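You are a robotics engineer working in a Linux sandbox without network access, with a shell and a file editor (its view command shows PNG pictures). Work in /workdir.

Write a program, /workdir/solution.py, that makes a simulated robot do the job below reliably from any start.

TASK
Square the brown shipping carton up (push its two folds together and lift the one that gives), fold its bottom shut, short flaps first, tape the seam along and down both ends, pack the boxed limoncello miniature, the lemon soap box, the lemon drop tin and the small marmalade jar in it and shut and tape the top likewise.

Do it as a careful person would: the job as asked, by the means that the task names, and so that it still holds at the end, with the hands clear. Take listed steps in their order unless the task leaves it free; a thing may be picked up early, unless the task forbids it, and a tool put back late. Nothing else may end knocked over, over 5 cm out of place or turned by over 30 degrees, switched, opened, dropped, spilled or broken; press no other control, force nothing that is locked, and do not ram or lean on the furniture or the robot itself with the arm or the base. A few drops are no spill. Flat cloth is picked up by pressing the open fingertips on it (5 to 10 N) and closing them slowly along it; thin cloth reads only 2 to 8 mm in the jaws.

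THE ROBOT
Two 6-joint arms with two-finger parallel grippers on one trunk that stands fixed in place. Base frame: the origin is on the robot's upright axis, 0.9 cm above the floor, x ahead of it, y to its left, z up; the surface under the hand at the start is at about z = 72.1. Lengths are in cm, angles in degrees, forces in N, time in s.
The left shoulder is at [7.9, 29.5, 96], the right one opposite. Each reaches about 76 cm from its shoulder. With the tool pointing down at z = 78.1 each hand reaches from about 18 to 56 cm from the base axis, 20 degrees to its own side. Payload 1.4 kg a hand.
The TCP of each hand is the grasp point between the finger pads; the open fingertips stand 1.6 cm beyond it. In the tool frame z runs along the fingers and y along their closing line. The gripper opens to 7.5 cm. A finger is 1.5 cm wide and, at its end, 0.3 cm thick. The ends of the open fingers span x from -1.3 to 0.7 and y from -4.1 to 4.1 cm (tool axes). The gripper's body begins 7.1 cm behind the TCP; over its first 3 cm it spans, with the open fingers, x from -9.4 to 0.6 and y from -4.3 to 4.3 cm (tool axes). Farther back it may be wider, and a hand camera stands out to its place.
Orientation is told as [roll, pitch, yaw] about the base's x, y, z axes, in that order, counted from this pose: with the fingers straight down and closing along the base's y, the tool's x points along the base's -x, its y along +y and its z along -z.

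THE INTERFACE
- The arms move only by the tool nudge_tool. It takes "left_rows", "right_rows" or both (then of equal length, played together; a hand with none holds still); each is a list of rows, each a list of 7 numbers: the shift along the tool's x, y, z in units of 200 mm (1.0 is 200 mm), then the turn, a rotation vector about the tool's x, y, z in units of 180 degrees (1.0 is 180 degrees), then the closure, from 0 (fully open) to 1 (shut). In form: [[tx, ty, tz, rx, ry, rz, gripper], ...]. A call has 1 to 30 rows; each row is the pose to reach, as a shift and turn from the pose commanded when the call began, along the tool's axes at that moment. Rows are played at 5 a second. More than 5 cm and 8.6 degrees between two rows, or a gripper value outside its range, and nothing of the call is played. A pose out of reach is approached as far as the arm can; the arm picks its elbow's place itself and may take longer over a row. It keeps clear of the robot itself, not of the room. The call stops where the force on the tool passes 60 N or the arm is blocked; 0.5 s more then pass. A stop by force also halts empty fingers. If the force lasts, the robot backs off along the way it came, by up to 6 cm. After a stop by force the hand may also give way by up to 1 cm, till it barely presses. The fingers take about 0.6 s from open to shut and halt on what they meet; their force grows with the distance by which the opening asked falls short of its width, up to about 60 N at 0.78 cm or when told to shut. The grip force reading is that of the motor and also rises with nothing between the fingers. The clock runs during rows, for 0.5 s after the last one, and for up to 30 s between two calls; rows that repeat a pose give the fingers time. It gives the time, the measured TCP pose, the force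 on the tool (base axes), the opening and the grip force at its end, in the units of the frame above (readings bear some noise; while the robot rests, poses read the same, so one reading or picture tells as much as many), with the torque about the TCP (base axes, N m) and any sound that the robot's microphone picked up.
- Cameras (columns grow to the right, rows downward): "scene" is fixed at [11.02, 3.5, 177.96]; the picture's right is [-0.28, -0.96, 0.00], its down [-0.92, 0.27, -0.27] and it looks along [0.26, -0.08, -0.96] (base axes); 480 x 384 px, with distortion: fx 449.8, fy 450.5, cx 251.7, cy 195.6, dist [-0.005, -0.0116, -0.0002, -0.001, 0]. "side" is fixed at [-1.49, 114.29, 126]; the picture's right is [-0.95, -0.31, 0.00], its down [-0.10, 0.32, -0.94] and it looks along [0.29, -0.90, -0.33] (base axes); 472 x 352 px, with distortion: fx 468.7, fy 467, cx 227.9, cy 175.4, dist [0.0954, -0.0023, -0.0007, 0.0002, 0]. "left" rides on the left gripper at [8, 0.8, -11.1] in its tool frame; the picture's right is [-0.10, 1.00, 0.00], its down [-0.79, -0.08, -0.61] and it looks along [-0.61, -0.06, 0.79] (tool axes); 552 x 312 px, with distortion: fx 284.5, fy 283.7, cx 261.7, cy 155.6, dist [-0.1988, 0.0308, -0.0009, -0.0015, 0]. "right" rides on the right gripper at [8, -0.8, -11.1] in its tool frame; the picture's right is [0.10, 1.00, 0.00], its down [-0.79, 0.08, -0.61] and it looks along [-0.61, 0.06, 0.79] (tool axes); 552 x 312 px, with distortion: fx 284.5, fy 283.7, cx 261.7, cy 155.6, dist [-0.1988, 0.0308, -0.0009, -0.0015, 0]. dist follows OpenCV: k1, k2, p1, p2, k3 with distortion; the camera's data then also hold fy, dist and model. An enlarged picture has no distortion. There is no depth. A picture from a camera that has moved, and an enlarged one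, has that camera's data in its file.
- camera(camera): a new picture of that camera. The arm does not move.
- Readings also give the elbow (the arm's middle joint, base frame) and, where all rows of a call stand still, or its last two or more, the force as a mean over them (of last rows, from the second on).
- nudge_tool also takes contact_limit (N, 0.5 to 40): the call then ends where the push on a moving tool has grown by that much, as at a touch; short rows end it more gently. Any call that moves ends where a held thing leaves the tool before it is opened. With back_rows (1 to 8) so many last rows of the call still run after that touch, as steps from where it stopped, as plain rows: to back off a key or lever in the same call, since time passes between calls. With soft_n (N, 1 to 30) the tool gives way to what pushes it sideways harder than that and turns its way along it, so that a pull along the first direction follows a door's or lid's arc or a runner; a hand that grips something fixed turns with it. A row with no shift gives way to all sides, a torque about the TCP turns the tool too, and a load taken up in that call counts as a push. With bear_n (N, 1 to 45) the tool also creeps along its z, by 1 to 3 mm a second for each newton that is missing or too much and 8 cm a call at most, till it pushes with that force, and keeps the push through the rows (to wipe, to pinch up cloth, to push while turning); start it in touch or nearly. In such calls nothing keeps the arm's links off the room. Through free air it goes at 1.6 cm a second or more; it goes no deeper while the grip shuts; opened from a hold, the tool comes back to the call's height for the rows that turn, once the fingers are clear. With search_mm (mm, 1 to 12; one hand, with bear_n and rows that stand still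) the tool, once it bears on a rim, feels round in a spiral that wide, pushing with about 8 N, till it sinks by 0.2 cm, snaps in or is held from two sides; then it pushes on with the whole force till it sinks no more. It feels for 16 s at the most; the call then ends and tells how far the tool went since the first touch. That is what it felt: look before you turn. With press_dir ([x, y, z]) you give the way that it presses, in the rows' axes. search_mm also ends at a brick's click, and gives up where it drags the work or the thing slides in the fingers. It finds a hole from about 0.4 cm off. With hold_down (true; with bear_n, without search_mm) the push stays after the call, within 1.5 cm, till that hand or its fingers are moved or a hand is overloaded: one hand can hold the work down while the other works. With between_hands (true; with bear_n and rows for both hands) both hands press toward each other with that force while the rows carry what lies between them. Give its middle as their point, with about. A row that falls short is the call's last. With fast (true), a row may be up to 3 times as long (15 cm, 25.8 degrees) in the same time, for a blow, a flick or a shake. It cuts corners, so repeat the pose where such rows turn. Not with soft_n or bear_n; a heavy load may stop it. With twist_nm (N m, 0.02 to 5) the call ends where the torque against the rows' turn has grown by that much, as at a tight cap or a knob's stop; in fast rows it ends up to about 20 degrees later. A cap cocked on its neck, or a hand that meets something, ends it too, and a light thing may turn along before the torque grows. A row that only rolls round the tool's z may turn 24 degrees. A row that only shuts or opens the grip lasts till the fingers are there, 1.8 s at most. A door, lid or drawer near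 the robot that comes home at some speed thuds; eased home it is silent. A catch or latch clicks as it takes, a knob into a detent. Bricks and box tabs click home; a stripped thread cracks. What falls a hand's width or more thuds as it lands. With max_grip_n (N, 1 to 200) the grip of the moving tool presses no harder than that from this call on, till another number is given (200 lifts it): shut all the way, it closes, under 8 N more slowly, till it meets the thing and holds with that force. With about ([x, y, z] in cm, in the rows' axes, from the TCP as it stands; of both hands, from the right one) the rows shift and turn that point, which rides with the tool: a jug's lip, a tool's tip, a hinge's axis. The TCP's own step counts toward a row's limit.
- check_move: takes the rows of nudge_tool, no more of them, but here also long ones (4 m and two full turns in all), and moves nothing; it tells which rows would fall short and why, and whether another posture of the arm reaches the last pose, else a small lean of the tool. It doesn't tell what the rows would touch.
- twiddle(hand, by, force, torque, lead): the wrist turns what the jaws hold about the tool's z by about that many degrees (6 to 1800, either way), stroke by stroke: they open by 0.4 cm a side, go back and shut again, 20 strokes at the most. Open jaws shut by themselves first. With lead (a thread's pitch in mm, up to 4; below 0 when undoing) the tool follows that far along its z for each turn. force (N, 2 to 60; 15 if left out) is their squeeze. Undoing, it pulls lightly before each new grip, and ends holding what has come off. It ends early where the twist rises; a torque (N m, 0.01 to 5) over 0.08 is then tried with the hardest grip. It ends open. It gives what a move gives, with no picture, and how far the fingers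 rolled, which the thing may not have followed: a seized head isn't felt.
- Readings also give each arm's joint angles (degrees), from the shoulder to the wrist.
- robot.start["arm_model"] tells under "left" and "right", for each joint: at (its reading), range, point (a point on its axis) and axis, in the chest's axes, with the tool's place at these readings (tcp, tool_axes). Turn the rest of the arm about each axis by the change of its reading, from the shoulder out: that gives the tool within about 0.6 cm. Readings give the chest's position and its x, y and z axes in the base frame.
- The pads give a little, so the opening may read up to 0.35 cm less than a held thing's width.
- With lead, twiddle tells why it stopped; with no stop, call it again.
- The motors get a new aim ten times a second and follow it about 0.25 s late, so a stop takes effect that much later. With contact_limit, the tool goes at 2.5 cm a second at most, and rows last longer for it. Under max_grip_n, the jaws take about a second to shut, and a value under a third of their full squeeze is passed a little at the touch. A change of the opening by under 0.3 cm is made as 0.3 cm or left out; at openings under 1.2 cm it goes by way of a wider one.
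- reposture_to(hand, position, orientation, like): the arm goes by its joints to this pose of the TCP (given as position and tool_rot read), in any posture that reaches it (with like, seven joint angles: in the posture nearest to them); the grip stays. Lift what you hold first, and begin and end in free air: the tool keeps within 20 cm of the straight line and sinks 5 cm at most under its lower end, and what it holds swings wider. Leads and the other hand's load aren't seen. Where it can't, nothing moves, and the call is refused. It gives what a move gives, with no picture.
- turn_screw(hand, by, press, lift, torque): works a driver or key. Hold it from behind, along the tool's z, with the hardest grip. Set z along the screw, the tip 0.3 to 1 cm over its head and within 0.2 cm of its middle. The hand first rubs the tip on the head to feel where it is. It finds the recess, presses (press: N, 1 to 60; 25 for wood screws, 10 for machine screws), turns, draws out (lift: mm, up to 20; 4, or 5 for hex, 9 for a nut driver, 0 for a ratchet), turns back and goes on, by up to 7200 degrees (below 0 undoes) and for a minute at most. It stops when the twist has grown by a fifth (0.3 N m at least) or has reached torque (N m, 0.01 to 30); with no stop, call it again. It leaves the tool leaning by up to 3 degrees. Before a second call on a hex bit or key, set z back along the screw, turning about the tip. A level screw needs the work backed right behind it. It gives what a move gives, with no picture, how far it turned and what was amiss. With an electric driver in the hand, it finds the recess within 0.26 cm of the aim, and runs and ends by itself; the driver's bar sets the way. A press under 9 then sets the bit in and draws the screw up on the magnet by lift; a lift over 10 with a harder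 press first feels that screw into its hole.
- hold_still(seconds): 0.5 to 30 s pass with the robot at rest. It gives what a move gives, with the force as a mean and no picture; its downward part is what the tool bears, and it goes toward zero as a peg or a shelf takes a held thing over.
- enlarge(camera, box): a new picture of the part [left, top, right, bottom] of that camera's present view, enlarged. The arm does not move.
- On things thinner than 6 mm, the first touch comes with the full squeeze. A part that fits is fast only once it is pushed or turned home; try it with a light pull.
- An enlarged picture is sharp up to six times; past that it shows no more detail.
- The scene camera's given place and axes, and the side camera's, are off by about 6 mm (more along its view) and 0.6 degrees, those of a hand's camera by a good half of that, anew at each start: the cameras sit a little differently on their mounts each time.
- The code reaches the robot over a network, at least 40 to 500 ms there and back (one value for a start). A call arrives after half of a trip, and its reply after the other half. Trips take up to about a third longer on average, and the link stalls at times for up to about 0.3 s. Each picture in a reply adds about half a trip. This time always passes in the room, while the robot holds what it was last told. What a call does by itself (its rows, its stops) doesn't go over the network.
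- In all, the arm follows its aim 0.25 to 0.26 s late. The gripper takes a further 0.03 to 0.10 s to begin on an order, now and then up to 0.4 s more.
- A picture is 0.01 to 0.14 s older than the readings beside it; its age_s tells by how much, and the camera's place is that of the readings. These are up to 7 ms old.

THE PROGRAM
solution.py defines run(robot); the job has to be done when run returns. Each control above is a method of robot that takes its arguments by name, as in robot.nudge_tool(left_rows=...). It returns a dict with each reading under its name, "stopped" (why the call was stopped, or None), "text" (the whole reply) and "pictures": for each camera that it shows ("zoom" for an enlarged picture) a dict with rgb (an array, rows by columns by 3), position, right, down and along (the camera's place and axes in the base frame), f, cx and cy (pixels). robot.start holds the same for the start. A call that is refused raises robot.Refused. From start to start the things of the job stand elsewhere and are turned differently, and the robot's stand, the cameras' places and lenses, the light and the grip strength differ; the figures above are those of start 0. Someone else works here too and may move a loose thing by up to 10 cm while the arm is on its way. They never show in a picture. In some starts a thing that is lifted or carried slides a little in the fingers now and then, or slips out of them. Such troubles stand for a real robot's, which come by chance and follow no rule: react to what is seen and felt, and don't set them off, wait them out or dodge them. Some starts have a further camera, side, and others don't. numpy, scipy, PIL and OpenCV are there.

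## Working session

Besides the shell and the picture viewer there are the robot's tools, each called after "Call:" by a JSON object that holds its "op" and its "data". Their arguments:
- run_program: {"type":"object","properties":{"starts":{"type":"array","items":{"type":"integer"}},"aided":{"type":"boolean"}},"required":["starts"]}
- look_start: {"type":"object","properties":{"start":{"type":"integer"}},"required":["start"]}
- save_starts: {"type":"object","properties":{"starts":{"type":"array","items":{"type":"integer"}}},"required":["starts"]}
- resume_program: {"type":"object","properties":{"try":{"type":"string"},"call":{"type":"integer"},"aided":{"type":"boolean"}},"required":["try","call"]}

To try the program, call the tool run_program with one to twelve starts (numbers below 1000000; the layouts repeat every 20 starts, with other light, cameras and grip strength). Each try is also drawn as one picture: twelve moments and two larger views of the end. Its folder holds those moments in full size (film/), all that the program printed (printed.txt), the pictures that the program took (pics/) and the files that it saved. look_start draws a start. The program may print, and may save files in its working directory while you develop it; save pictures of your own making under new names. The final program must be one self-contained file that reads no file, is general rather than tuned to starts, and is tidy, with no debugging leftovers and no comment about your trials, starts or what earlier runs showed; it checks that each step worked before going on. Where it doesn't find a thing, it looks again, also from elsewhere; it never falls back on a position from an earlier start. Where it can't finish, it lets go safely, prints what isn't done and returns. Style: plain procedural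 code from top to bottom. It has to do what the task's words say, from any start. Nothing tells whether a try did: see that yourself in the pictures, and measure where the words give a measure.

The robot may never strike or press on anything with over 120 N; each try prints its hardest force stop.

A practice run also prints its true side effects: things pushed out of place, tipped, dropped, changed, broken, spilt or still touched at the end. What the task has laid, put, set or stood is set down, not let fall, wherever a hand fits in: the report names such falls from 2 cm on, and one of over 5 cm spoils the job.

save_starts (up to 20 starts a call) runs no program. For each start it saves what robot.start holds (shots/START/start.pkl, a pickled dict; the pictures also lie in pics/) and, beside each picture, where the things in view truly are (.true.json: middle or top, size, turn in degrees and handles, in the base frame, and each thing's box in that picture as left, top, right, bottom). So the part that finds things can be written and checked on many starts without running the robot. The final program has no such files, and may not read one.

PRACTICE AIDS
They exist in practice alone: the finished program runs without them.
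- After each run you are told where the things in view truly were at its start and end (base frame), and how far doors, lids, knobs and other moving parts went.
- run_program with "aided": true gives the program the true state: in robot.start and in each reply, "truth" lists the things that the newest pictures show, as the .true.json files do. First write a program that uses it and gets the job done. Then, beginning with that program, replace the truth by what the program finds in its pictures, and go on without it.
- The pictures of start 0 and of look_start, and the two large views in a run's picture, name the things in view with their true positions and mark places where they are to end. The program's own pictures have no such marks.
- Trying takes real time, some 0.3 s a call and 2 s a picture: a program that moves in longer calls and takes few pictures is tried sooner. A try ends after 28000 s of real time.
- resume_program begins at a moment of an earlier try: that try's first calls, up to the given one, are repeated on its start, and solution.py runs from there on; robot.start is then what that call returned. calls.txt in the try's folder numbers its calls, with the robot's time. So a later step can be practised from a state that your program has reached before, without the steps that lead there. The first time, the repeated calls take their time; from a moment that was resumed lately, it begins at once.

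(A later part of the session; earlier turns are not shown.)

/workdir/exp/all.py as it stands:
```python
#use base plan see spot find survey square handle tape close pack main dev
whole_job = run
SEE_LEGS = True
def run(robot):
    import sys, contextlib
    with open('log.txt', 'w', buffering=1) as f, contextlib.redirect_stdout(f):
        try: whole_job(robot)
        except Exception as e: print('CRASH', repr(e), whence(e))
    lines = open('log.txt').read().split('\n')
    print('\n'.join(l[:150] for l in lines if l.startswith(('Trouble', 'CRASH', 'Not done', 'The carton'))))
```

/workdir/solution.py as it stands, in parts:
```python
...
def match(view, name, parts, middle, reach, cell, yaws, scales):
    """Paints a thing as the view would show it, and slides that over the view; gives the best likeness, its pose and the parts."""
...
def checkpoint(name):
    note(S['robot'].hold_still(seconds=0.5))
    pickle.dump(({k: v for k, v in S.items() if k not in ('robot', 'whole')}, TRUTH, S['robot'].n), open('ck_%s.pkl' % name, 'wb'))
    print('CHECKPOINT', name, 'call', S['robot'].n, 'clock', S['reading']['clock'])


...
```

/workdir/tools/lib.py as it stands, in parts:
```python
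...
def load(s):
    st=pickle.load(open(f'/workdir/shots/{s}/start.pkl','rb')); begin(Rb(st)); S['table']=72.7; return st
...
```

Call:
{"op": "run_program", "data": {"starts": [0,1,2,3,4,5,7,9,10,12,13,14], "aided": true}}

```text
start 0: the program ran to its end; ended at 38 s after 12 calls; force stops 0; side effects: none; picture: runs/094_start0/film.png
truly, at the start (base frame, cm): brown shipping carton middle [35.2, -8.7, 72.3], turned -103.0 degrees; boxed limoncello miniature middle [48.3, 17.9, 74.9], turned -18.0 degrees; brown shipping carton inside top [30.9, -7.7, 80.0], turned -103.0 degrees; lemon soap box middle [45.3, 10.3, 74.5], turned -18.0 degrees; lemon drop tin middle [47.3, 29.1, 74.5], turned -21.0 degrees; small marmalade jar middle [56.5, 25.5, 75.1], turned -21.0 degrees; brown shipping carton left wall middle [36.0, -5.3, 72.9], turned to 2.0 degrees (shut 90.0, open 0.0); brown shipping carton left bottom flap middle [27.8, -3.3, 72.9], turned to 0.0 degrees (shut 90.0, open 0.0); brown shipping carton front bottom flap middle [26.6, -6.6, 72.3], turned to 0.0 degrees (shut 90.0, open 0.0); brown shipping carton left top flap middle [44.3, -7.3, 72.9], turned to 0.0 degrees (shut 90.0, open 0.0); brown shipping carton front top flap middle [43.9, -10.8, 72.3], turned to 0.0 degrees (shut 90.0, open 0.0); brown shipping carton back wall middle [31.7, -23.3, 73.2], turned to 178.0 degrees (shut 90.0, open 0.0); brown shipping carton back bottom flap middle [23.1, -21.2, 73.2], turned to 0.0 degrees (shut 90.0, open 0.0); brown shipping carton back top flap middle [40.4, -25.3, 73.2], turned to 0.0 degrees (shut 90.0, open 0.0); order board middle [48.9, 19.7, 72.5], turned -21.0 degrees; carton leaflet middle [69.5, -27.1, 85.4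], turned -97.0 degrees
truly, at the end (base frame, cm): brown shipping carton middle [35.2, -8.7, 72.3], turned -103.0 degrees; boxed limoncello miniature middle [48.3, 17.9, 74.9], turned -18.0 degrees; brown shipping carton inside top [30.9, -7.7, 80.0], turned -103.0 degrees; lemon soap box middle [45.3, 10.3, 74.5], turned -18.0 degrees; lemon drop tin middle [47.3, 29.1, 74.5], turned -21.0 degrees; small marmalade jar middle [56.5, 25.5, 75.1], turned -21.0 degrees
truly, parts that move: brown shipping carton left wall turns from 90 (shut) to 0 (open) degrees: 2 at the start, 2 to 2 on the way, 2 at the end; brown shipping carton left bottom flap turns from 90 (shut) to 0 (open) degrees: 0 at the start, 0 to 0 on the way, 0 at the end; brown shipping carton front bottom flap turns from 90 (shut) to 0 (open) degrees: 0 at the start, 0 to 0 on the way, 0 at the end; brown shipping carton left top flap turns from 90 (shut) to 0 (open) degrees: 0 at the start, 0 to 0 on the way, 0 at the end; brown shipping carton front top flap turns from 90 (shut) to 0 (open) degrees: 0 at the start, 0 to 0 on the way, 0 at the end; brown shipping carton back wall turns from 90 (shut) to 0 (open) degrees: 178 at the start, 178 to 178 on the way, 178 at the end; brown shipping carton back bottom flap turns from 90 (shut) to 0 (open) degrees: 0 at the start, 0 to 0 on the way, 0 at the end; brown shipping carton back top flap turns from 90 (shut) to 0 (open) degrees: 0 at the start, 0 to 0 on the way, 0 at the end
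CRASH TypeError('slide_carton() takes 1 positional argument but 2 were given')    FAILED [12] place_flat_carton:1229 < get_ready:2207 < managed:2247 <

start 1: the program ran to its end; ended at 55 s after 8 calls; force stops 0; side effects: none; picture: runs/094_start1/film.png
truly, at the start (base frame, cm): brown shipping carton middle [41.6, -38.1, 73.7], turned -108.0 degrees; boxed limoncello miniature middle [50.9, -1.6, 76.3], turned 24.0 degrees; brown shipping carton inside top [37.3, -36.7, 81.4], turned -108.0 degrees; lemon soap box middle [54.2, -10.1, 75.9], turned 24.0 degrees; lemon drop tin middle [42.3, 7.2, 75.9], turned 21.0 degrees; small marmalade jar middle [51.4, 10.7, 76.3], turned 21.0 degrees; brown shipping carton left bottom flap middle [34.6, -32.1, 74.3], turned to 0.0 degrees (shut 90.0, open 0.0); brown shipping carton front bottom flap middle [33.1, -35.3, 73.7], turned to 0.0 degrees (shut 90.0, open 0.0); brown shipping carton left wall middle [42.7, -34.7, 74.3], turned to 2.0 degrees (shut 90.0, open 0.0); brown shipping carton back bottom flap middle [28.5, -49.5, 74.6], turned to 0.0 degrees (shut 90.0, open 0.0); brown shipping carton back wall middle [36.9, -52.3, 74.6], turned to 178.0 degrees (shut 90.0, open 0.0); brown shipping carton left top flap middle [50.8, -37.4, 74.3], turned to 0.0 degrees (shut 90.0, open 0.0); brown shipping carton front top flap middle [50.0, -40.8, 73.7], turned to 0.0 degrees (shut 90.0, open 0.0); brown shipping carton right bottom flap middle [27.8, -53.0, 73.9], turned to -0.0 degrees (shut 90.0, open 0.0); brown shipping carton back top flap middle [45.4, -55.1, 74.6], turned to 0.0 degrees (shut 90.0, open 0.0); brown shipping carton right top flap middle [43.9, -58.3, 73.9], turned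 to -0.0 degrees (shut 90.0, open 0.0)
truly, at the end (base frame, cm): brown shipping carton middle [41.6, -38.1, 73.7], turned -108.0 degrees; boxed limoncello miniature middle [50.9, -1.6, 76.3], turned 24.0 degrees; brown shipping carton inside top [37.3, -36.7, 81.4], turned -108.0 degrees; lemon soap box middle [54.2, -10.1, 75.9], turned 24.0 degrees; lemon drop tin middle [42.3, 7.2, 75.9], turned 21.0 degrees; small marmalade jar middle [51.4, 10.7, 76.3], turned 21.0 degrees; brown shipping carton back bottom flap middle [28.5, -49.5, 74.6], turned to 0.0 degrees (shut 90.0, open 0.0)
truly, parts that move: brown shipping carton left bottom flap turns from 90 (shut) to 0 (open) degrees: 0 at the start, 0 to 0 on the way, 0 at the end; brown shipping carton front bottom flap turns from 90 (shut) to 0 (open) degrees: 0 at the start, 0 to 0 on the way, 0 at the end; brown shipping carton left wall turns from 90 (shut) to 0 (open) degrees: 2 at the start, 2 to 2 on the way, 2 at the end; brown shipping carton back bottom flap turns from 90 (shut) to 0 (open) degrees: 0 at the start, 0 to 0 on the way, 0 at the end; brown shipping carton back wall turns from 90 (shut) to 0 (open) degrees: 178 at the start, 178 to 178 on the way, 178 at the end; brown shipping carton left top flap turns from 90 (shut) to 0 (open) degrees: 0 at the start, 0 to 0 on the way, 0 at the end; brown shipping carton front top flap turns from 90 (shut) to 0 (open) degrees: 0 at the start, 0 to 0 on the way, 0 at the end; brown shipping carton right bottom flap turns from 90 (shut) to 0 (open) degrees: -0 at the start, -0 to -0 on the way, -0 at the end
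CRASH TypeError('slide_carton() takes 1 positional argument but 2 were given')    FAILED [8] place_flat_carton:1229 < get_ready:2207 < managed:2247 <

start 2: the program ran to its end; ended at 23 s after 7 calls; force stops 0; side effects: none; picture: runs/094_start2/film.png
truly, at the start (base frame, cm): brown shipping carton middle [34.8, -30.2, 72.5], turned -95.0 degrees; boxed limoncello miniature middle [58.3, -7.5, 75.1], turned 59.0 degrees; brown shipping carton inside top [30.3, -29.8, 80.2], turned -95.0 degrees; lemon soap box middle [64.9, -11.9, 74.7], turned 59.0 degrees; lemon drop tin middle [47.7, -5.9, 74.6], turned 56.0 degrees; small marmalade jar middle [52.9, 1.8, 75.1], turned 56.0 degrees; brown shipping carton back wall middle [33.5, -45.1, 73.4], turned to 178.0 degrees (shut 90.0, open 0.0); brown shipping carton back bottom flap middle [24.6, -44.3, 73.4], turned to 0.0 degrees (shut 90.0, open 0.0); brown shipping carton back top flap middle [42.3, -45.9, 73.4], turned to 0.0 degrees (shut 90.0, open 0.0); brown shipping carton left wall middle [35.1, -26.7, 73.2], turned to 2.0 degrees (shut 90.0, open 0.0); brown shipping carton front bottom flap middle [25.9, -29.4, 72.5], turned to 0.0 degrees (shut 90.0, open 0.0); brown shipping carton front top flap middle [43.6, -30.9, 72.5], turned to 0.0 degrees (shut 90.0, open 0.0); brown shipping carton left bottom flap middle [26.6, -25.9, 73.2], turned to 0.0 degrees (shut 90.0, open 0.0); brown shipping carton left top flap middle [43.5, -27.4, 73.2], turned to 0.0 degrees (shut 90.0, open 0.0); blue tape gun middle [34.9, -72.0, 75.3], turned -5.0 degrees; order board middle [56.8, -6.4, 72.7], turned 56.0 degrees
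truly, at the end (base frame, cm): brown shipping carton middle [34.8, -30.2, 72.5], turned -95.0 degrees; boxed limoncello miniature middle [58.3, -7.5, 75.1], turned 59.0 degrees; brown shipping carton inside top [30.3, -29.8, 80.2], turned -95.0 degrees; lemon soap box middle [64.9, -11.9, 74.7], turned 59.0 degrees; lemon drop tin middle [47.7, -5.9, 74.6], turned 56.0 degrees; small marmalade jar middle [52.9, 1.8, 75.1], turned 56.0 degrees
truly, parts that move: brown shipping carton back wall turns from 90 (shut) to 0 (open) degrees: 178 at the start, 178 to 178 on the way, 178 at the end; brown shipping carton back bottom flap turns from 90 (shut) to 0 (open) degrees: 0 at the start, 0 to 0 on the way, 0 at the end; brown shipping carton back top flap turns from 90 (shut) to 0 (open) degrees: 0 at the start, 0 to 0 on the way, 0 at the end; brown shipping carton left wall turns from 90 (shut) to 0 (open) degrees: 2 at the start, 2 to 2 on the way, 2 at the end; brown shipping carton front bottom flap turns from 90 (shut) to 0 (open) degrees: 0 at the start, 0 to 0 on the way, 0 at the end; brown shipping carton front top flap turns from 90 (shut) to 0 (open) degrees: 0 at the start, 0 to 0 on the way, 0 at the end; brown shipping carton left bottom flap turns from 90 (shut) to 0 (open) degrees: 0 at the start, 0 to 0 on the way, 0 at the end; brown shipping carton left top flap turns from 90 (shut) to 0 (open) degrees: 0 at the start, 0 to 0 on the way, 0 at the end
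CRASH TypeError('slide_carton() takes 1 positional argument but 2 were given')    FAILED [7] place_flat_carton:1229 < get_ready:2207 < managed:2247 <

start 3: the program ran to its end; ended at 37 s after 12 calls; force stops 0; side effects: none; picture: runs/094_start3/film.png
truly, at the start (base frame, cm): brown shipping carton middle [37.4, -17.9, 73.1], turned -74.0 degrees; boxed limoncello miniature middle [49.3, 16.1, 75.5], turned -150.0 degrees; brown shipping carton inside top [33.1, -19.1, 80.7], turned -74.0 degrees; lemon soap box middle [45.3, 24.0, 75.1], turned -150.0 degrees; lemon drop tin middle [58.5, 8.6, 75.2], turned -153.0 degrees; small marmalade jar middle [50.0, 4.2, 75.7], turned -153.0 degrees; brown shipping carton left bottom flap middle [28.2, -16.8, 73.7], turned to 0.0 degrees (shut 90.0, open 0.0); brown shipping carton left wall middle [36.4, -14.5, 73.7], turned to 2.0 degrees (shut 90.0, open 0.0); brown shipping carton front bottom flap middle [28.8, -20.3, 73.1], turned to 0.0 degrees (shut 90.0, open 0.0); brown shipping carton left top flap middle [44.6, -12.1, 73.7], turned to 0.0 degrees (shut 90.0, open 0.0); brown shipping carton front top flap middle [45.9, -15.4, 73.1], turned to 0.0 degrees (shut 90.0, open 0.0); terracotta tile middle [41.5, 59.3, 73.3], turned -94.0 degrees; brown shipping carton back bottom flap middle [33.0, -34.7, 74.0], turned to 0.0 degrees (shut 90.0, open 0.0); brown shipping carton back wall middle [41.5, -32.3, 74.0], turned to 178.0 degrees (shut 90.0, open 0.0); brown shipping carton back top flap middle [50.0, -29.8, 74.0], turned to 0.0 degrees (shut 90.0, open 0.0); folded blue t-shirt middle [60.8, 57.1, 78.0], turned -94.0 degrees
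truly, at the end (base frame, cm): brown shipping carton middle [37.4, -17.9, 73.1], turned -74.0 degrees; boxed limoncello miniature middle [49.3, 16.1, 75.5], turned -150.0 degrees; brown shipping carton inside top [33.1, -19.1, 80.7], turned -74.0 degrees; lemon soap box middle [45.3, 24.0, 75.1], turned -150.0 degrees; lemon drop tin middle [58.5, 8.6, 75.2], turned -153.0 degrees; small marmalade jar middle [50.0, 4.2, 75.7], turned -153.0 degrees
truly, parts that move: brown shipping carton left bottom flap turns from 90 (shut) to 0 (open) degrees: 0 at the start, 0 to 0 on the way, 0 at the end; brown shipping carton left wall turns from 90 (shut) to 0 (open) degrees: 2 at the start, 2 to 2 on the way, 2 at the end; brown shipping carton front bottom flap turns from 90 (shut) to 0 (open) degrees: 0 at the start, 0 to 0 on the way, 0 at the end; brown shipping carton left top flap turns from 90 (shut) to 0 (open) degrees: 0 at the start, 0 to 0 on the way, 0 at the end; brown shipping carton front top flap turns from 90 (shut) to 0 (open) degrees: 0 at the start, 0 to 0 on the way, 0 at the end; brown shipping carton back bottom flap turns from 90 (shut) to 0 (open) degrees: 0 at the start, 0 to 0 on the way, 0 at the end; brown shipping carton back wall turns from 90 (shut) to 0 (open) degrees: 178 at the start, 178 to 178 on the way, 178 at the end; brown shipping carton back top flap turns from 90 (shut) to 0 (open) degrees: 0 at the start, 0 to 0 on the way, 0 at the end
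CRASH TypeError('slide_carton() takes 1 positional argument but 2 were given')    FAILED [12] place_flat_carton:1229 < get_ready:2207 < managed:2247 <

start 4: the program ran to its end; ended at 22 s after 7 calls; force stops 0; side effects: none; picture: runs/094_start4/film.png
truly, at the start (base frame, cm): brown shipping carton middle [44.4, -10.2, 73.2], turned -69.0 degrees; boxed limoncello miniature middle [47.5, 25.9, 75.8], turned 169.0 degrees; brown shipping carton inside top [40.2, -11.8, 80.9], turned -69.0 degrees; lemon soap box middle [49.3, 33.6, 75.4], turned 169.0 degrees; lemon drop tin middle [49.8, 15.3, 75.4], turned 166.0 degrees; small marmalade jar middle [40.5, 17.5, 75.8], turned 166.0 degrees; order board middle [47.0, 24.1, 73.4], turned 166.0 degrees; brown shipping carton left bottom flap middle [35.2, -10.0, 73.8], turned to 0.0 degrees (shut 90.0, open 0.0); brown shipping carton front bottom flap middle [36.1, -13.4, 73.2], turned to 0.0 degrees (shut 90.0, open 0.0); brown shipping carton left wall middle [43.1, -6.9, 73.8], turned to 2.0 degrees (shut 90.0, open 0.0); brown shipping carton back bottom flap middle [41.6, -27.4, 74.1], turned to 0.0 degrees (shut 90.0, open 0.0); brown shipping carton left top flap middle [51.0, -3.8, 73.8], turned to 0.0 degrees (shut 90.0, open 0.0); brown shipping carton back wall middle [49.9, -24.1, 74.1], turned to 178.0 degrees (shut 90.0, open 0.0); brown shipping carton front top flap middle [52.6, -6.9, 73.2], turned to 0.0 degrees (shut 90.0, open 0.0); brown shipping carton back top flap middle [58.1, -20.9, 74.1], turned to 0.0 degrees (shut 90.0, open 0.0)
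truly, at the end (base frame, cm): brown shipping carton middle [44.4, -10.2, 73.2], turned -69.0 degrees; boxed limoncello miniature middle [47.5, 25.9, 75.8], turned 169.0 degrees; brown shipping carton inside top [40.2, -11.8, 80.9], turned -69.0 degrees; lemon soap box middle [49.3, 33.6, 75.4], turned 169.0 degrees; lemon drop tin middle [49.8, 15.3, 75.4], turned 166.0 degrees; small marmalade jar middle [40.5, 17.5, 75.8], turned 166.0 degrees
truly, parts that move: brown shipping carton left bottom flap turns from 90 (shut) to 0 (open) degrees: 0 at the start, 0 to 0 on the way, 0 at the end; brown shipping carton front bottom flap turns from 90 (shut) to 0 (open) degrees: 0 at the start, 0 to 0 on the way, 0 at the end; brown shipping carton left wall turns from 90 (shut) to 0 (open) degrees: 2 at the start, 2 to 2 on the way, 2 at the end; brown shipping carton back bottom flap turns from 90 (shut) to 0 (open) degrees: 0 at the start, 0 to 0 on the way, 0 at the end; brown shipping carton left top flap turns from 90 (shut) to 0 (open) degrees: 0 at the start, 0 to 0 on the way, 0 at the end; brown shipping carton back wall turns from 90 (shut) to 0 (open) degrees: 178 at the start, 178 to 178 on the way, 178 at the end; brown shipping carton front top flap turns from 90 (shut) to 0 (open) degrees: 0 at the start, 0 to 0 on the way, 0 at the end; brown shipping carton back top flap turns from 90 (shut) to 0 (open) degrees: 0 at the start, 0 to 0 on the way, 0 at the end
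CRASH TypeError('slide_carton() takes 1 positional argument but 2 were given')    FAILED [7] place_flat_carton:1229 < get_ready:2207 < managed:2247 <

start 5: the program ran to its end; ended at 38 s after 12 calls; force stops 0; side effects: none; picture: runs/094_start5/film.png
truly, at the start (base frame, cm): brown shipping carton middle [37.1, -18.7, 72.6], turned -70.0 degrees; boxed limoncello miniature middle [50.4, 20.4, 75.1], turned -143.0 degrees; brown shipping carton inside top [32.9, -20.2, 80.2], turned -70.0 degrees; lemon soap box middle [45.8, 27.2, 74.7], turned -143.0 degrees; lemon drop tin middle [59.7, 14.4, 74.6], turned -146.0 degrees; small marmalade jar middle [52.6, 9.6, 75.2], turned -146.0 degrees; brown shipping carton left wall middle [35.9, -15.4, 73.2], turned to 2.0 degrees (shut 90.0, open 0.0); brown shipping carton left bottom flap middle [27.9, -18.3, 73.2], turned to 0.0 degrees (shut 90.0, open 0.0); brown shipping carton left top flap middle [43.9, -12.5, 73.2], turned to 0.0 degrees (shut 90.0, open 0.0); brown shipping carton front bottom flap middle [28.8, -21.7, 72.6], turned to 0.0 degrees (shut 90.0, open 0.0); brown shipping carton front top flap middle [45.5, -15.6, 72.6], turned to 0.0 degrees (shut 90.0, open 0.0); brown shipping carton back wall middle [42.3, -32.8, 73.5], turned to 178.0 degrees (shut 90.0, open 0.0); brown shipping carton back bottom flap middle [33.9, -35.8, 73.5], turned to 0.0 degrees (shut 90.0, open 0.0); brown shipping carton back top flap middle [50.6, -29.7, 73.5], turned to 0.0 degrees (shut 90.0, open 0.0); brown shipping carton right top flap middle [51.5, -33.1, 72.8], turned to -0.0 degrees (shut 90.0, open 0.0); terracotta tile middle [44.6, 61.1, 72.8], turned -98.0 degrees
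truly, at the end (base frame, cm): brown shipping carton middle [37.1, -18.7, 72.6], turned -70.0 degrees; boxed limoncello miniature middle [50.4, 20.4, 75.1], turned -143.0 degrees; brown shipping carton inside top [32.9, -20.2, 80.2], turned -70.0 degrees; lemon soap box middle [45.8, 27.2, 74.7], turned -143.0 degrees; lemon drop tin middle [59.7, 14.4, 74.6], turned -146.0 degrees; small marmalade jar middle [52.6, 9.6, 75.2], turned -146.0 degrees
truly, parts that move: brown shipping carton left wall turns from 90 (shut) to 0 (open) degrees: 2 at the start, 2 to 2 on the way, 2 at the end; brown shipping carton left bottom flap turns from 90 (shut) to 0 (open) degrees: 0 at the start, 0 to 0 on the way, 0 at the end; brown shipping carton left top flap turns from 90 (shut) to 0 (open) degrees: 0 at the start, 0 to 0 on the way, 0 at the end; brown shipping carton front bottom flap turns from 90 (shut) to 0 (open) degrees: 0 at the start, 0 to 0 on the way, 0 at the end; brown shipping carton front top flap turns from 90 (shut) to 0 (open) degrees: 0 at the start, 0 to 0 on the way, 0 at the end; brown shipping carton back wall turns from 90 (shut) to 0 (open) degrees: 178 at the start, 178 to 178 on the way, 178 at the end; brown shipping carton back bottom flap turns from 90 (shut) to 0 (open) degrees: 0 at the start, 0 to 0 on the way, 0 at the end; brown shipping carton back top flap turns from 90 (shut) to 0 (open) degrees: 0 at the start, 0 to 0 on the way, 0 at the end
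CRASH TypeError('slide_carton() takes 1 positional argument but 2 were given')    FAILED [12] place_flat_carton:1229 < get_ready:2207 < managed:2247 <

start 7: the program ran to its end; ended at 41 s after 12 calls; force stops 0; side effects: none; picture: runs/094_start7/film.png
truly, at the start (base frame, cm): brown shipping carton middle [44.1, -1.3, 73.7], turned -75.0 degrees; boxed limoncello miniature middle [42.2, 30.9, 76.2], turned 155.0 degrees; brown shipping carton inside top [39.8, -2.5, 81.4], turned -75.0 degrees; lemon soap box middle [46.1, 38.3, 75.8], turned 155.0 degrees; lemon drop tin middle [41.4, 19.6, 75.7], turned 152.0 degrees; small marmalade jar middle [33.2, 23.9, 76.3], turned 152.0 degrees; brown shipping carton left bottom flap middle [35.0, -0.1, 74.4], turned to 0.0 degrees (shut 90.0, open 0.0); order board middle [41.2, 29.1, 73.9], turned 152.0 degrees; brown shipping carton front bottom flap middle [35.5, -3.6, 73.7], turned to 0.0 degrees (shut 90.0, open 0.0); brown shipping carton left wall middle [43.2, 2.0, 74.4], turned to 2.0 degrees (shut 90.0, open 0.0); brown shipping carton back bottom flap middle [39.4, -18.1, 74.6], turned to 0.0 degrees (shut 90.0, open 0.0); brown shipping carton left top flap middle [51.4, 4.2, 74.4], turned to 0.0 degrees (shut 90.0, open 0.0); brown shipping carton back wall middle [48.0, -15.8, 74.6], turned to 178.0 degrees (shut 90.0, open 0.0); brown shipping carton front top flap middle [52.7, 1.0, 73.7], turned to 0.0 degrees (shut 90.0, open 0.0); brown shipping carton back top flap middle [56.6, -13.5, 74.6], turned to 0.0 degrees (shut 90.0, open 0.0)
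truly, at the end (base frame, cm): brown shipping carton middle [44.1, -1.3, 73.7], turned -75.0 degrees; boxed limoncello miniature middle [42.2, 30.9, 76.2], turned 155.0 degrees; brown shipping carton inside top [39.8, -2.5, 81.4], turned -75.0 degrees; lemon soap box middle [46.1, 38.3, 75.8], turned 155.0 degrees; lemon drop tin middle [41.4, 19.6, 75.7], turned 152.0 degrees; small marmalade jar middle [33.2, 23.9, 76.3], turned 152.0 degrees
truly, parts that move: brown shipping carton left bottom flap turns from 90 (shut) to 0 (open) degrees: 0 at the start, 0 to 0 on the way, 0 at the end; brown shipping carton front bottom flap turns from 90 (shut) to 0 (open) degrees: 0 at the start, 0 to 0 on the way, 0 at the end; brown shipping carton left wall turns from 90 (shut) to 0 (open) degrees: 2 at the start, 2 to 2 on the way, 2 at the end; brown shipping carton back bottom flap turns from 90 (shut) to 0 (open) degrees: 0 at the start, 0 to 0 on the way, 0 at the end; brown shipping carton left top flap turns from 90 (shut) to 0 (open) degrees: 0 at the start, 0 to 0 on the way, 0 at the end; brown shipping carton back wall turns from 90 (shut) to 0 (open) degrees: 178 at the start, 178 to 178 on the way, 178 at the end; brown shipping carton front top flap turns from 90 (shut) to 0 (open) degrees: 0 at the start, 0 to 0 on the way, 0 at the end; brown shipping carton back top flap turns from 90 (shut) to 0 (open) degrees: 0 at the start, 0 to 0 on the way, 0 at the end
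CRASH TypeError('slide_carton() takes 1 positional argument but 2 were given')    FAILED [12] place_flat_carton:1229 < get_ready:2207 < managed:2247 <

start 9: the program ran to its end; ended at 21 s after 7 calls; force stops 0; side effects: none; picture: runs/094_start9/film.png
truly, at the start (base frame, cm): boxed limoncello miniature middle [40.3, 16.9, 74.7], turned -107.0 degrees; brown shipping carton inside top [27.4, -15.9, 79.9], turned -11.0 degrees; lemon soap box middle [31.9, 20.0, 74.3], turned -107.0 degrees; lemon drop tin middle [52.3, 17.7, 74.4], turned -110.0 degrees; small marmalade jar middle [48.9, 8.5, 75.0], turned -110.0 degrees; terracotta tile middle [38.5, 60.7, 72.5], turned -95.0 degrees; brown shipping carton left wall middle [24.9, -10.9, 72.9], turned to 2.0 degrees (shut 90.0, open 0.0); brown shipping carton left top flap middle [26.5, -2.6, 72.9], turned to 0.0 degrees (shut 90.0, open 0.0); brown shipping carton left bottom flap middle [23.2, -19.2, 72.9], turned to 0.0 degrees (shut 90.0, open 0.0); brown shipping carton front top flap middle [30.0, -2.9, 72.2], turned to 0.0 degrees (shut 90.0, open 0.0); brown shipping carton front bottom flap middle [26.6, -20.3, 72.2], turned to 0.0 degrees (shut 90.0, open 0.0); brown shipping carton back wall middle [43.0, -14.5, 73.1], turned to 178.0 degrees (shut 90.0, open 0.0); brown shipping carton back top flap middle [44.7, -5.8, 73.1], turned to 0.0 degrees (shut 90.0, open 0.0); folded blue t-shirt middle [57.8, 58.2, 77.2], turned -95.0 degrees; brown shipping carton back bottom flap middle [41.3, -23.2, 73.1], turned to 0.0 degrees (shut 90.0, open 0.0); folded blue t-shirt middle [57.9, 57.7, 75.1], turned -93.0 degrees
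truly, at the end (base frame, cm): boxed limoncello miniature middle [40.3, 16.9, 74.7], turned -107.0 degrees; brown shipping carton inside top [27.4, -15.9, 79.9], turned -11.0 degrees; lemon soap box middle [31.9, 20.0, 74.3], turned -107.0 degrees; lemon drop tin middle [52.3, 17.7, 74.4], turned -110.0 degrees; small marmalade jar middle [48.9, 8.5, 75.0], turned -110.0 degrees
truly, parts that move: brown shipping carton left wall turns from 90 (shut) to 0 (open) degrees: 2 at the start, 2 to 2 on the way, 2 at the end; brown shipping carton left top flap turns from 90 (shut) to 0 (open) degrees: 0 at the start, 0 to 0 on the way, 0 at the end; brown shipping carton left bottom flap turns from 90 (shut) to 0 (open) degrees: 0 at the start, 0 to 0 on the way, 0 at the end; brown shipping carton front top flap turns from 90 (shut) to 0 (open) degrees: 0 at the start, 0 to 0 on the way, 0 at the end; brown shipping carton front bottom flap turns from 90 (shut) to 0 (open) degrees: 0 at the start, 0 to 0 on the way, 0 at the end; brown shipping carton back wall turns from 90 (shut) to 0 (open) degrees: 178 at the start, 178 to 178 on the way, 178 at the end; brown shipping carton back top flap turns from 90 (shut) to 0 (open) degrees: 0 at the start, 0 to 0 on the way, 0 at the end; brown shipping carton back bottom flap turns from 90 (shut) to 0 (open) degrees: 0 at the start, 0 to 0 on the way, 0 at the end
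CRASH TypeError('slide_carton() takes 1 positional argument but 2 were given')    FAILED [7] place_flat_carton:1229 < get_ready:2207 < managed:2247 <

start 10: the program ran to its end; ended at 24 s after 7 calls; force stops 0; side effects: none; picture: runs/094_start10/film.png
truly, at the start (base frame, cm): brown shipping carton middle [49.3, -6.8, 72.6], turned -31.0 degrees; boxed limoncello miniature middle [35.6, 30.7, 75.1], turned -175.0 degrees; brown shipping carton inside top [47.0, -10.6, 80.3], turned -31.0 degrees; lemon soap box middle [35.2, 39.7, 74.7], turned -175.0 degrees; lemon drop tin middle [40.8, 19.7, 74.7], turned -178.0 degrees; small marmalade jar middle [31.2, 19.3, 75.4], turned -178.0 degrees; order board middle [35.7, 28.6, 72.8], turned -178.0 degrees; brown shipping carton left bottom flap middle [41.9, -12.2, 73.2], turned to 0.0 degrees (shut 90.0, open 0.0); brown shipping carton front bottom flap middle [44.7, -14.3, 72.6], turned to 0.0 degrees (shut 90.0, open 0.0); brown shipping carton left wall middle [46.3, -4.9, 73.2], turned to 2.0 degrees (shut 90.0, open 0.0); brown shipping carton left top flap middle [50.8, 2.3, 73.2], turned to 0.0 degrees (shut 90.0, open 0.0); brown shipping carton front top flap middle [54.0, 0.8, 72.6], turned to 0.0 degrees (shut 90.0, open 0.0); brown shipping carton back bottom flap middle [57.5, -22.2, 73.5], turned to 0.0 degrees (shut 90.0, open 0.0); brown shipping carton back wall middle [62.1, -14.6, 73.5], turned to 178.0 degrees (shut 90.0, open 0.0)
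truly, at the end (base frame, cm): brown shipping carton middle [49.3, -6.8, 72.6], turned -31.0 degrees; boxed limoncello miniature middle [35.6, 30.7, 75.1], turned -175.0 degrees; brown shipping carton inside top [47.0, -10.6, 80.3], turned -31.0 degrees; lemon soap box middle [35.2, 39.7, 74.7], turned -175.0 degrees; lemon drop tin middle [40.8, 19.7, 74.7], turned -178.0 degrees; small marmalade jar middle [31.2, 19.3, 75.4], turned -178.0 degrees
truly, parts that move: brown shipping carton left bottom flap turns from 90 (shut) to 0 (open) degrees: 0 at the start, 0 to 0 on the way, 0 at the end; brown shipping carton front bottom flap turns from 90 (shut) to 0 (open) degrees: 0 at the start, 0 to 0 on the way, 0 at the end; brown shipping carton left wall turns from 90 (shut) to 0 (open) degrees: 2 at the start, 2 to 2 on the way, 2 at the end; brown shipping carton left top flap turns from 90 (shut) to 0 (open) degrees: 0 at the start, 0 to 0 on the way, 0 at the end; brown shipping carton front top flap turns from 90 (shut) to 0 (open) degrees: 0 at the start, 0 to 0 on the way, 0 at the end; brown shipping carton back bottom flap turns from 90 (shut) to 0 (open) degrees: 0 at the start, 0 to 0 on the way, 0 at the end; brown shipping carton back wall turns from 90 (shut) to 0 (open) degrees: 178 at the start, 178 to 178 on the way, 178 at the end
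CRASH TypeError('slide_carton() takes 1 positional argument but 2 were given')    FAILED [7] place_flat_carton:1229 < get_ready:2207 < managed:2247 <

start 12: the program ran to its end; ended at 39 s after 12 calls; force stops 0; side effects: none; picture: runs/094_start12/film.png
truly, at the start (base frame, cm): brown shipping carton middle [25.0, -27.7, 72.8], turned -126.0 degrees; boxed limoncello miniature middle [42.7, -0.6, 75.3], turned -60.0 degrees; brown shipping carton inside top [21.4, -25.1, 80.5], turned -126.0 degrees; lemon soap box middle [35.2, -4.4, 74.9], turned -60.0 degrees; lemon drop tin middle [49.9, 8.0, 74.9], turned -63.0 degrees; small marmalade jar middle [53.9, 0.1, 75.5], turned -63.0 degrees; terracotta tile middle [41.7, 44.4, 73.1], turned -103.0 degrees; folded blue t-shirt middle [60.4, 39.1, 77.8], turned -103.0 degrees; folded blue t-shirt middle [60.4, 38.6, 75.7], turned -102.0 degrees; folded blue t-shirt middle [60.4, 39.2, 73.7], turned -105.0 degrees; brown shipping carton left wall middle [27.1, -24.8, 73.5], turned to 2.0 degrees (shut 90.0, open 0.0); brown shipping carton left top flap middle [34.0, -29.8, 73.5], turned to 0.0 degrees (shut 90.0, open 0.0); brown shipping carton front top flap middle [32.3, -32.8, 72.8], turned to 0.0 degrees (shut 90.0, open 0.0); brown shipping carton left bottom flap middle [20.2, -19.9, 73.5], turned to 0.0 degrees (shut 90.0, open 0.0); brown shipping carton front bottom flap middle [17.8, -22.5, 72.8], turned to 0.0 degrees (shut 90.0, open 0.0); brown shipping carton back wall middle [16.3, -39.9, 73.8], turned to 178.0 degrees (shut 90.0, open 0.0)
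truly, at the end (base frame, cm): brown shipping carton middle [25.0, -27.7, 72.8], turned -126.0 degrees; boxed limoncello miniature middle [42.7, -0.6, 75.3], turned -60.0 degrees; brown shipping carton inside top [21.4, -25.1, 80.5], turned -126.0 degrees; lemon soap box middle [35.2, -4.4, 74.9], turned -60.0 degrees; lemon drop tin middle [49.9, 8.0, 74.9], turned -63.0 degrees; small marmalade jar middle [53.9, 0.1, 75.5], turned -63.0 degrees
truly, parts that move: brown shipping carton left wall turns from 90 (shut) to 0 (open) degrees: 2 at the start, 2 to 2 on the way, 2 at the end; brown shipping carton left top flap turns from 90 (shut) to 0 (open) degrees: 0 at the start, 0 to 0 on the way, 0 at the end; brown shipping carton front top flap turns from 90 (shut) to 0 (open) degrees: 0 at the start, 0 to 0 on the way, 0 at the end; brown shipping carton left bottom flap turns from 90 (shut) to 0 (open) degrees: 0 at the start, 0 to 0 on the way, 0 at the end; brown shipping carton front bottom flap turns from 90 (shut) to 0 (open) degrees: 0 at the start, 0 to 0 on the way, 0 at the end; brown shipping carton back wall turns from 90 (shut) to 0 (open) degrees: 178 at the start, 178 to 178 on the way, 178 at the end; brown shipping carton back top flap turns from 90 (shut) to 0 (open) degrees: 0 at the start, 0 to 0 on the way, 0 at the end; brown shipping carton back bottom flap turns from 90 (shut) to 0 (open) degrees: 0 at the start, 0 to 0 on the way, 0 at the end
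CRASH TypeError('slide_carton() takes 1 positional argument but 2 were given')    FAILED [12] place_flat_carton:1229 < get_ready:2207 < managed:2247 <

start 13: the program ran to its end; ended at 174 s after 74 calls; force stops 0; side effects: none; picture: runs/094_start13/film.png
truly, at the start (base frame, cm): brown shipping carton middle [38.7, -27.6, 72.3], turned -112.0 degrees; boxed limoncello miniature middle [48.2, 4.4, 74.9], turned 155.0 degrees; brown shipping carton inside top [34.5, -26.0, 80.0], turned -112.0 degrees; lemon soap box middle [52.0, 11.6, 74.5], turned 155.0 degrees; lemon drop tin middle [47.8, -6.7, 74.4], turned 152.0 degrees; small marmalade jar middle [39.1, -2.1, 74.9], turned 152.0 degrees; terracotta tile middle [37.2, 49.5, 72.6], turned -91.0 degrees; folded blue t-shirt middle [56.7, 48.3, 77.3], turned -90.0 degrees; brown shipping carton left bottom flap middle [32.1, -21.2, 73.0], turned to 0.0 degrees (shut 90.0, open 0.0); brown shipping carton front bottom flap middle [30.4, -24.3, 72.3], turned to 0.0 degrees (shut 90.0, open 0.0); folded blue t-shirt middle [56.7, 47.8, 75.2], turned -89.0 degrees; brown shipping carton left wall middle [40.0, -24.3, 73.0], turned to 2.0 degrees (shut 90.0, open 0.0); folded blue t-shirt middle [56.6, 48.4, 73.2], turned -92.0 degrees; brown shipping carton back bottom flap middle [24.9, -38.2, 73.2], turned to 0.0 degrees (shut 90.0, open 0.0); brown shipping carton back wall middle [33.1, -41.5, 73.2], turned to 178.0 degrees (shut 90.0, open 0.0); brown shipping carton left top flap middle [47.8, -27.5, 73.0], turned to 0.0 degrees (shut 90.0, open 0.0)
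truly, at the end (base frame, cm): brown shipping carton middle [38.7, -27.6, 72.3], turned -112.0 degrees; boxed limoncello miniature middle [48.2, 4.4, 74.9], turned 155.0 degrees; brown shipping carton inside top [34.5, -26.0, 80.0], turned -112.0 degrees; lemon soap box middle [52.0, 11.6, 74.5], turned 155.0 degrees; lemon drop tin middle [47.8, -6.7, 74.4], turned 152.0 degrees; small marmalade jar middle [39.1, -2.1, 74.9], turned 152.0 degrees
truly, parts that move: brown shipping carton left bottom flap turns from 90 (shut) to 0 (open) degrees: 0 at the start, 0 to 0 on the way, 0 at the end; brown shipping carton front bottom flap turns from 90 (shut) to 0 (open) degrees: 0 at the start, 0 to 0 on the way, 0 at the end; brown shipping carton left wall turns from 90 (shut) to 0 (open) degrees: 2 at the start, 2 to 2 on the way, 2 at the end; brown shipping carton back bottom flap turns from 90 (shut) to 0 (open) degrees: 0 at the start, 0 to 0 on the way, 0 at the end; brown shipping carton back wall turns from 90 (shut) to 0 (open) degrees: 178 at the start, 178 to 178 on the way, 178 at the end; brown shipping carton left top flap turns from 90 (shut) to 0 (open) degrees: 0 at the start, 0 to 0 on the way, 0 at the end; brown shipping carton front top flap turns from 90 (shut) to 0 (open) degrees: 0 at the start, 0 to 0 on the way, 0 at the end; brown shipping carton back top flap turns from 90 (shut) to 0 (open) degrees: 0 at the start, 0 to 0 on the way, 0 at the end
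CRASH TypeError('slide_carton() takes 1 positional argument but 2 were given')    FAILED [74] place_flat_carton:1229 < square_up:1295 < managed:2247 <

start 14: the program ran to its end; ended at 38 s after 12 calls; force stops 0; side effects: none; picture: runs/094_start14/film.png
truly, at the start (base frame, cm): brown shipping carton middle [39.8, -17.6, 73.2], turned -66.0 degrees; boxed limoncello miniature middle [44.1, 11.1, 75.9], turned 61.0 degrees; brown shipping carton inside top [35.7, -19.5, 80.9], turned -66.0 degrees; lemon soap box middle [51.5, 6.4, 75.4], turned 61.0 degrees; lemon drop tin middle [32.4, 13.0, 75.4], turned 58.0 degrees; small marmalade jar middle [37.3, 20.8, 75.9], turned 58.0 degrees; order board middle [42.3, 12.2, 73.4], turned 58.0 degrees; brown shipping carton left bottom flap middle [30.6, -17.9, 73.8], turned to 0.0 degrees (shut 90.0, open 0.0); brown shipping carton left wall middle [38.3, -14.4, 73.8], turned to 2.0 degrees (shut 90.0, open 0.0); brown shipping carton front bottom flap middle [31.7, -21.3, 73.2], turned to 0.0 degrees (shut 90.0, open 0.0); brown shipping carton left top flap middle [46.1, -10.9, 73.8], turned to 0.0 degrees (shut 90.0, open 0.0); brown shipping carton front top flap middle [47.9, -14.0, 73.2], turned to 0.0 degrees (shut 90.0, open 0.0); brown shipping carton back bottom flap middle [37.8, -35.0, 74.1], turned to 0.0 degrees (shut 90.0, open 0.0); brown shipping carton back wall middle [45.9, -31.3, 74.1], turned to 178.0 degrees (shut 90.0, open 0.0); brown shipping carton back top flap middle [54.0, -27.6, 74.1], turned to 0.0 degrees (shut 90.0, open 0.0); brown shipping carton right top flap middle [55.1, -31.0, 73.5], turned to -0.0 degrees (shut 90.0, open 0.0)
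truly, at the end (base frame, cm): brown shipping carton middle [39.8, -17.6, 73.2], turned -66.0 degrees; boxed limoncello miniature middle [44.1, 11.1, 75.9], turned 61.0 degrees; brown shipping carton inside top [35.7, -19.5, 80.9], turned -66.0 degrees; lemon soap box middle [51.5, 6.4, 75.4], turned 61.0 degrees; lemon drop tin middle [32.4, 13.0, 75.4], turned 58.0 degrees; small marmalade jar middle [37.3, 20.8, 75.9], turned 58.0 degrees
truly, parts that move: brown shipping carton left bottom flap turns from 90 (shut) to 0 (open) degrees: 0 at the start, 0 to 0 on the way, 0 at the end; brown shipping carton left wall turns from 90 (shut) to 0 (open) degrees: 2 at the start, 2 to 2 on the way, 2 at the end; brown shipping carton front bottom flap turns from 90 (shut) to 0 (open) degrees: 0 at the start, 0 to 0 on the way, 0 at the end; brown shipping carton left top flap turns from 90 (shut) to 0 (open) degrees: 0 at the start, 0 to 0 on the way, 0 at the end; brown shipping carton front top flap turns from 90 (shut) to 0 (open) degrees: 0 at the start, 0 to 0 on the way, 0 at the end; brown shipping carton back bottom flap turns from 90 (shut) to 0 (open) degrees: 0 at the start, 0 to 0 on the way, 0 at the end; brown shipping carton back wall turns from 90 (shut) to 0 (open) degrees: 178 at the start, 178 to 178 on the way, 178 at the end; brown shipping carton back top flap turns from 90 (shut) to 0 (open) degrees: 0 at the start, 0 to 0 on the way, 0 at the end
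CRASH TypeError('slide_carton() takes 1 positional argument but 2 were given')    FAILED [12] place_flat_carton:1229 < get_ready:2207 < managed:2247 <
```

```bash
cd /workdir && sed -i 's/slide_carton/slide_flat_carton/g' src/square.py && grep -n "slide_flat_carton\|slide_carton" src/*.py | cut -c1-140; cat > tools/build.py <<'E'
"""build.py exp/x.py [checkpoint.pkl]: solution.py = library + experiment;  build.py final"""
import sys,base64,zlib,re,ast,builtins,collections,pickle,symtable
def slim(f):
    s,t,n=pickle.load(open('/workdir/runs/'+f+'.pkl','rb')); s['reading']={'clock':s['reading']['clock']}; print(f,'call',n); return pickle.dumps((s,t,n))
def lint(code,unused=False):
    tree=ast.parse(code); names=[]
    for n in tree.body:
        if isinstance(n,(ast.FunctionDef,ast.ClassDef)): names.append(n.name)
        elif isinstance(n,ast.Assign): names+=[x.id for t in n.targets for x in ast.walk(t) if isinstance(x,ast.Name) and isinstance(x.ctx,ast.Store)]
        elif isinstance(n,(ast.Import,ast.ImportFrom)): names+=[a.asname or a.name for a in n.names]
    dup=[k for k,c in collections.Counter(names).items() if c>1 and k!='run']
    used=set()
    def walk(t):
        used.update(s.get_name() for s in t.get_symbols() if s.is_global() and s.is_referenced() and (t.get_type()!='module' or s.get_name() in names))
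        for c in t.get_children(): walk(c)
    walk(symtable.symtable(code,'s','exec'))
    missing=[u for u in used if u not in names and not hasattr(builtins,u)]
    if dup or missing: print('!! DUPLICATE',dup,'MISSING',missing)
    if unused and set(names)-used-{'run'}: print('unused',set(names)-used-{'run'})
if sys.argv[1]=='final':
    parts='base plan see spot find survey square handle tape close pack main'.split()
    out='\n\n\n'.join(open(f'/workdir/src/{p}.py').read().strip('\n') for p in parts)+'\n'
    out=''.join(l for l in out.splitlines(True) if not l.rstrip().endswith('#dev'))
    lint(out,True)
else:
    exp=open(sys.argv[1]).read()
    m=re.match(r'#use (.*)',exp)
    out=''.join(open(f'/workdir/src/{p}.py').read()+'\n' for p in m.group(1).split())
    out+='STATE = %r\n'%[base64.b64encode(zlib.compress(slim(f))).decode() for f in sys.argv[2:]]+exp
    lint(out)
open('/workdir/solution.py','w').write(out)
E
python3 tools/build.py final; wc solution.py; python3 tools/build.py exp/all.py
```

```text
src/handle.py:164:def slide_carton(goal):
src/handle.py:189:            slide_carton(standing(end, place))
src/square.py:63:def slide_flat_carton(now, goal):
src/square.py:98:        slide_flat_carton(now, goal)
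unused {'force'}
  2247  15157 112746 solution.py
```

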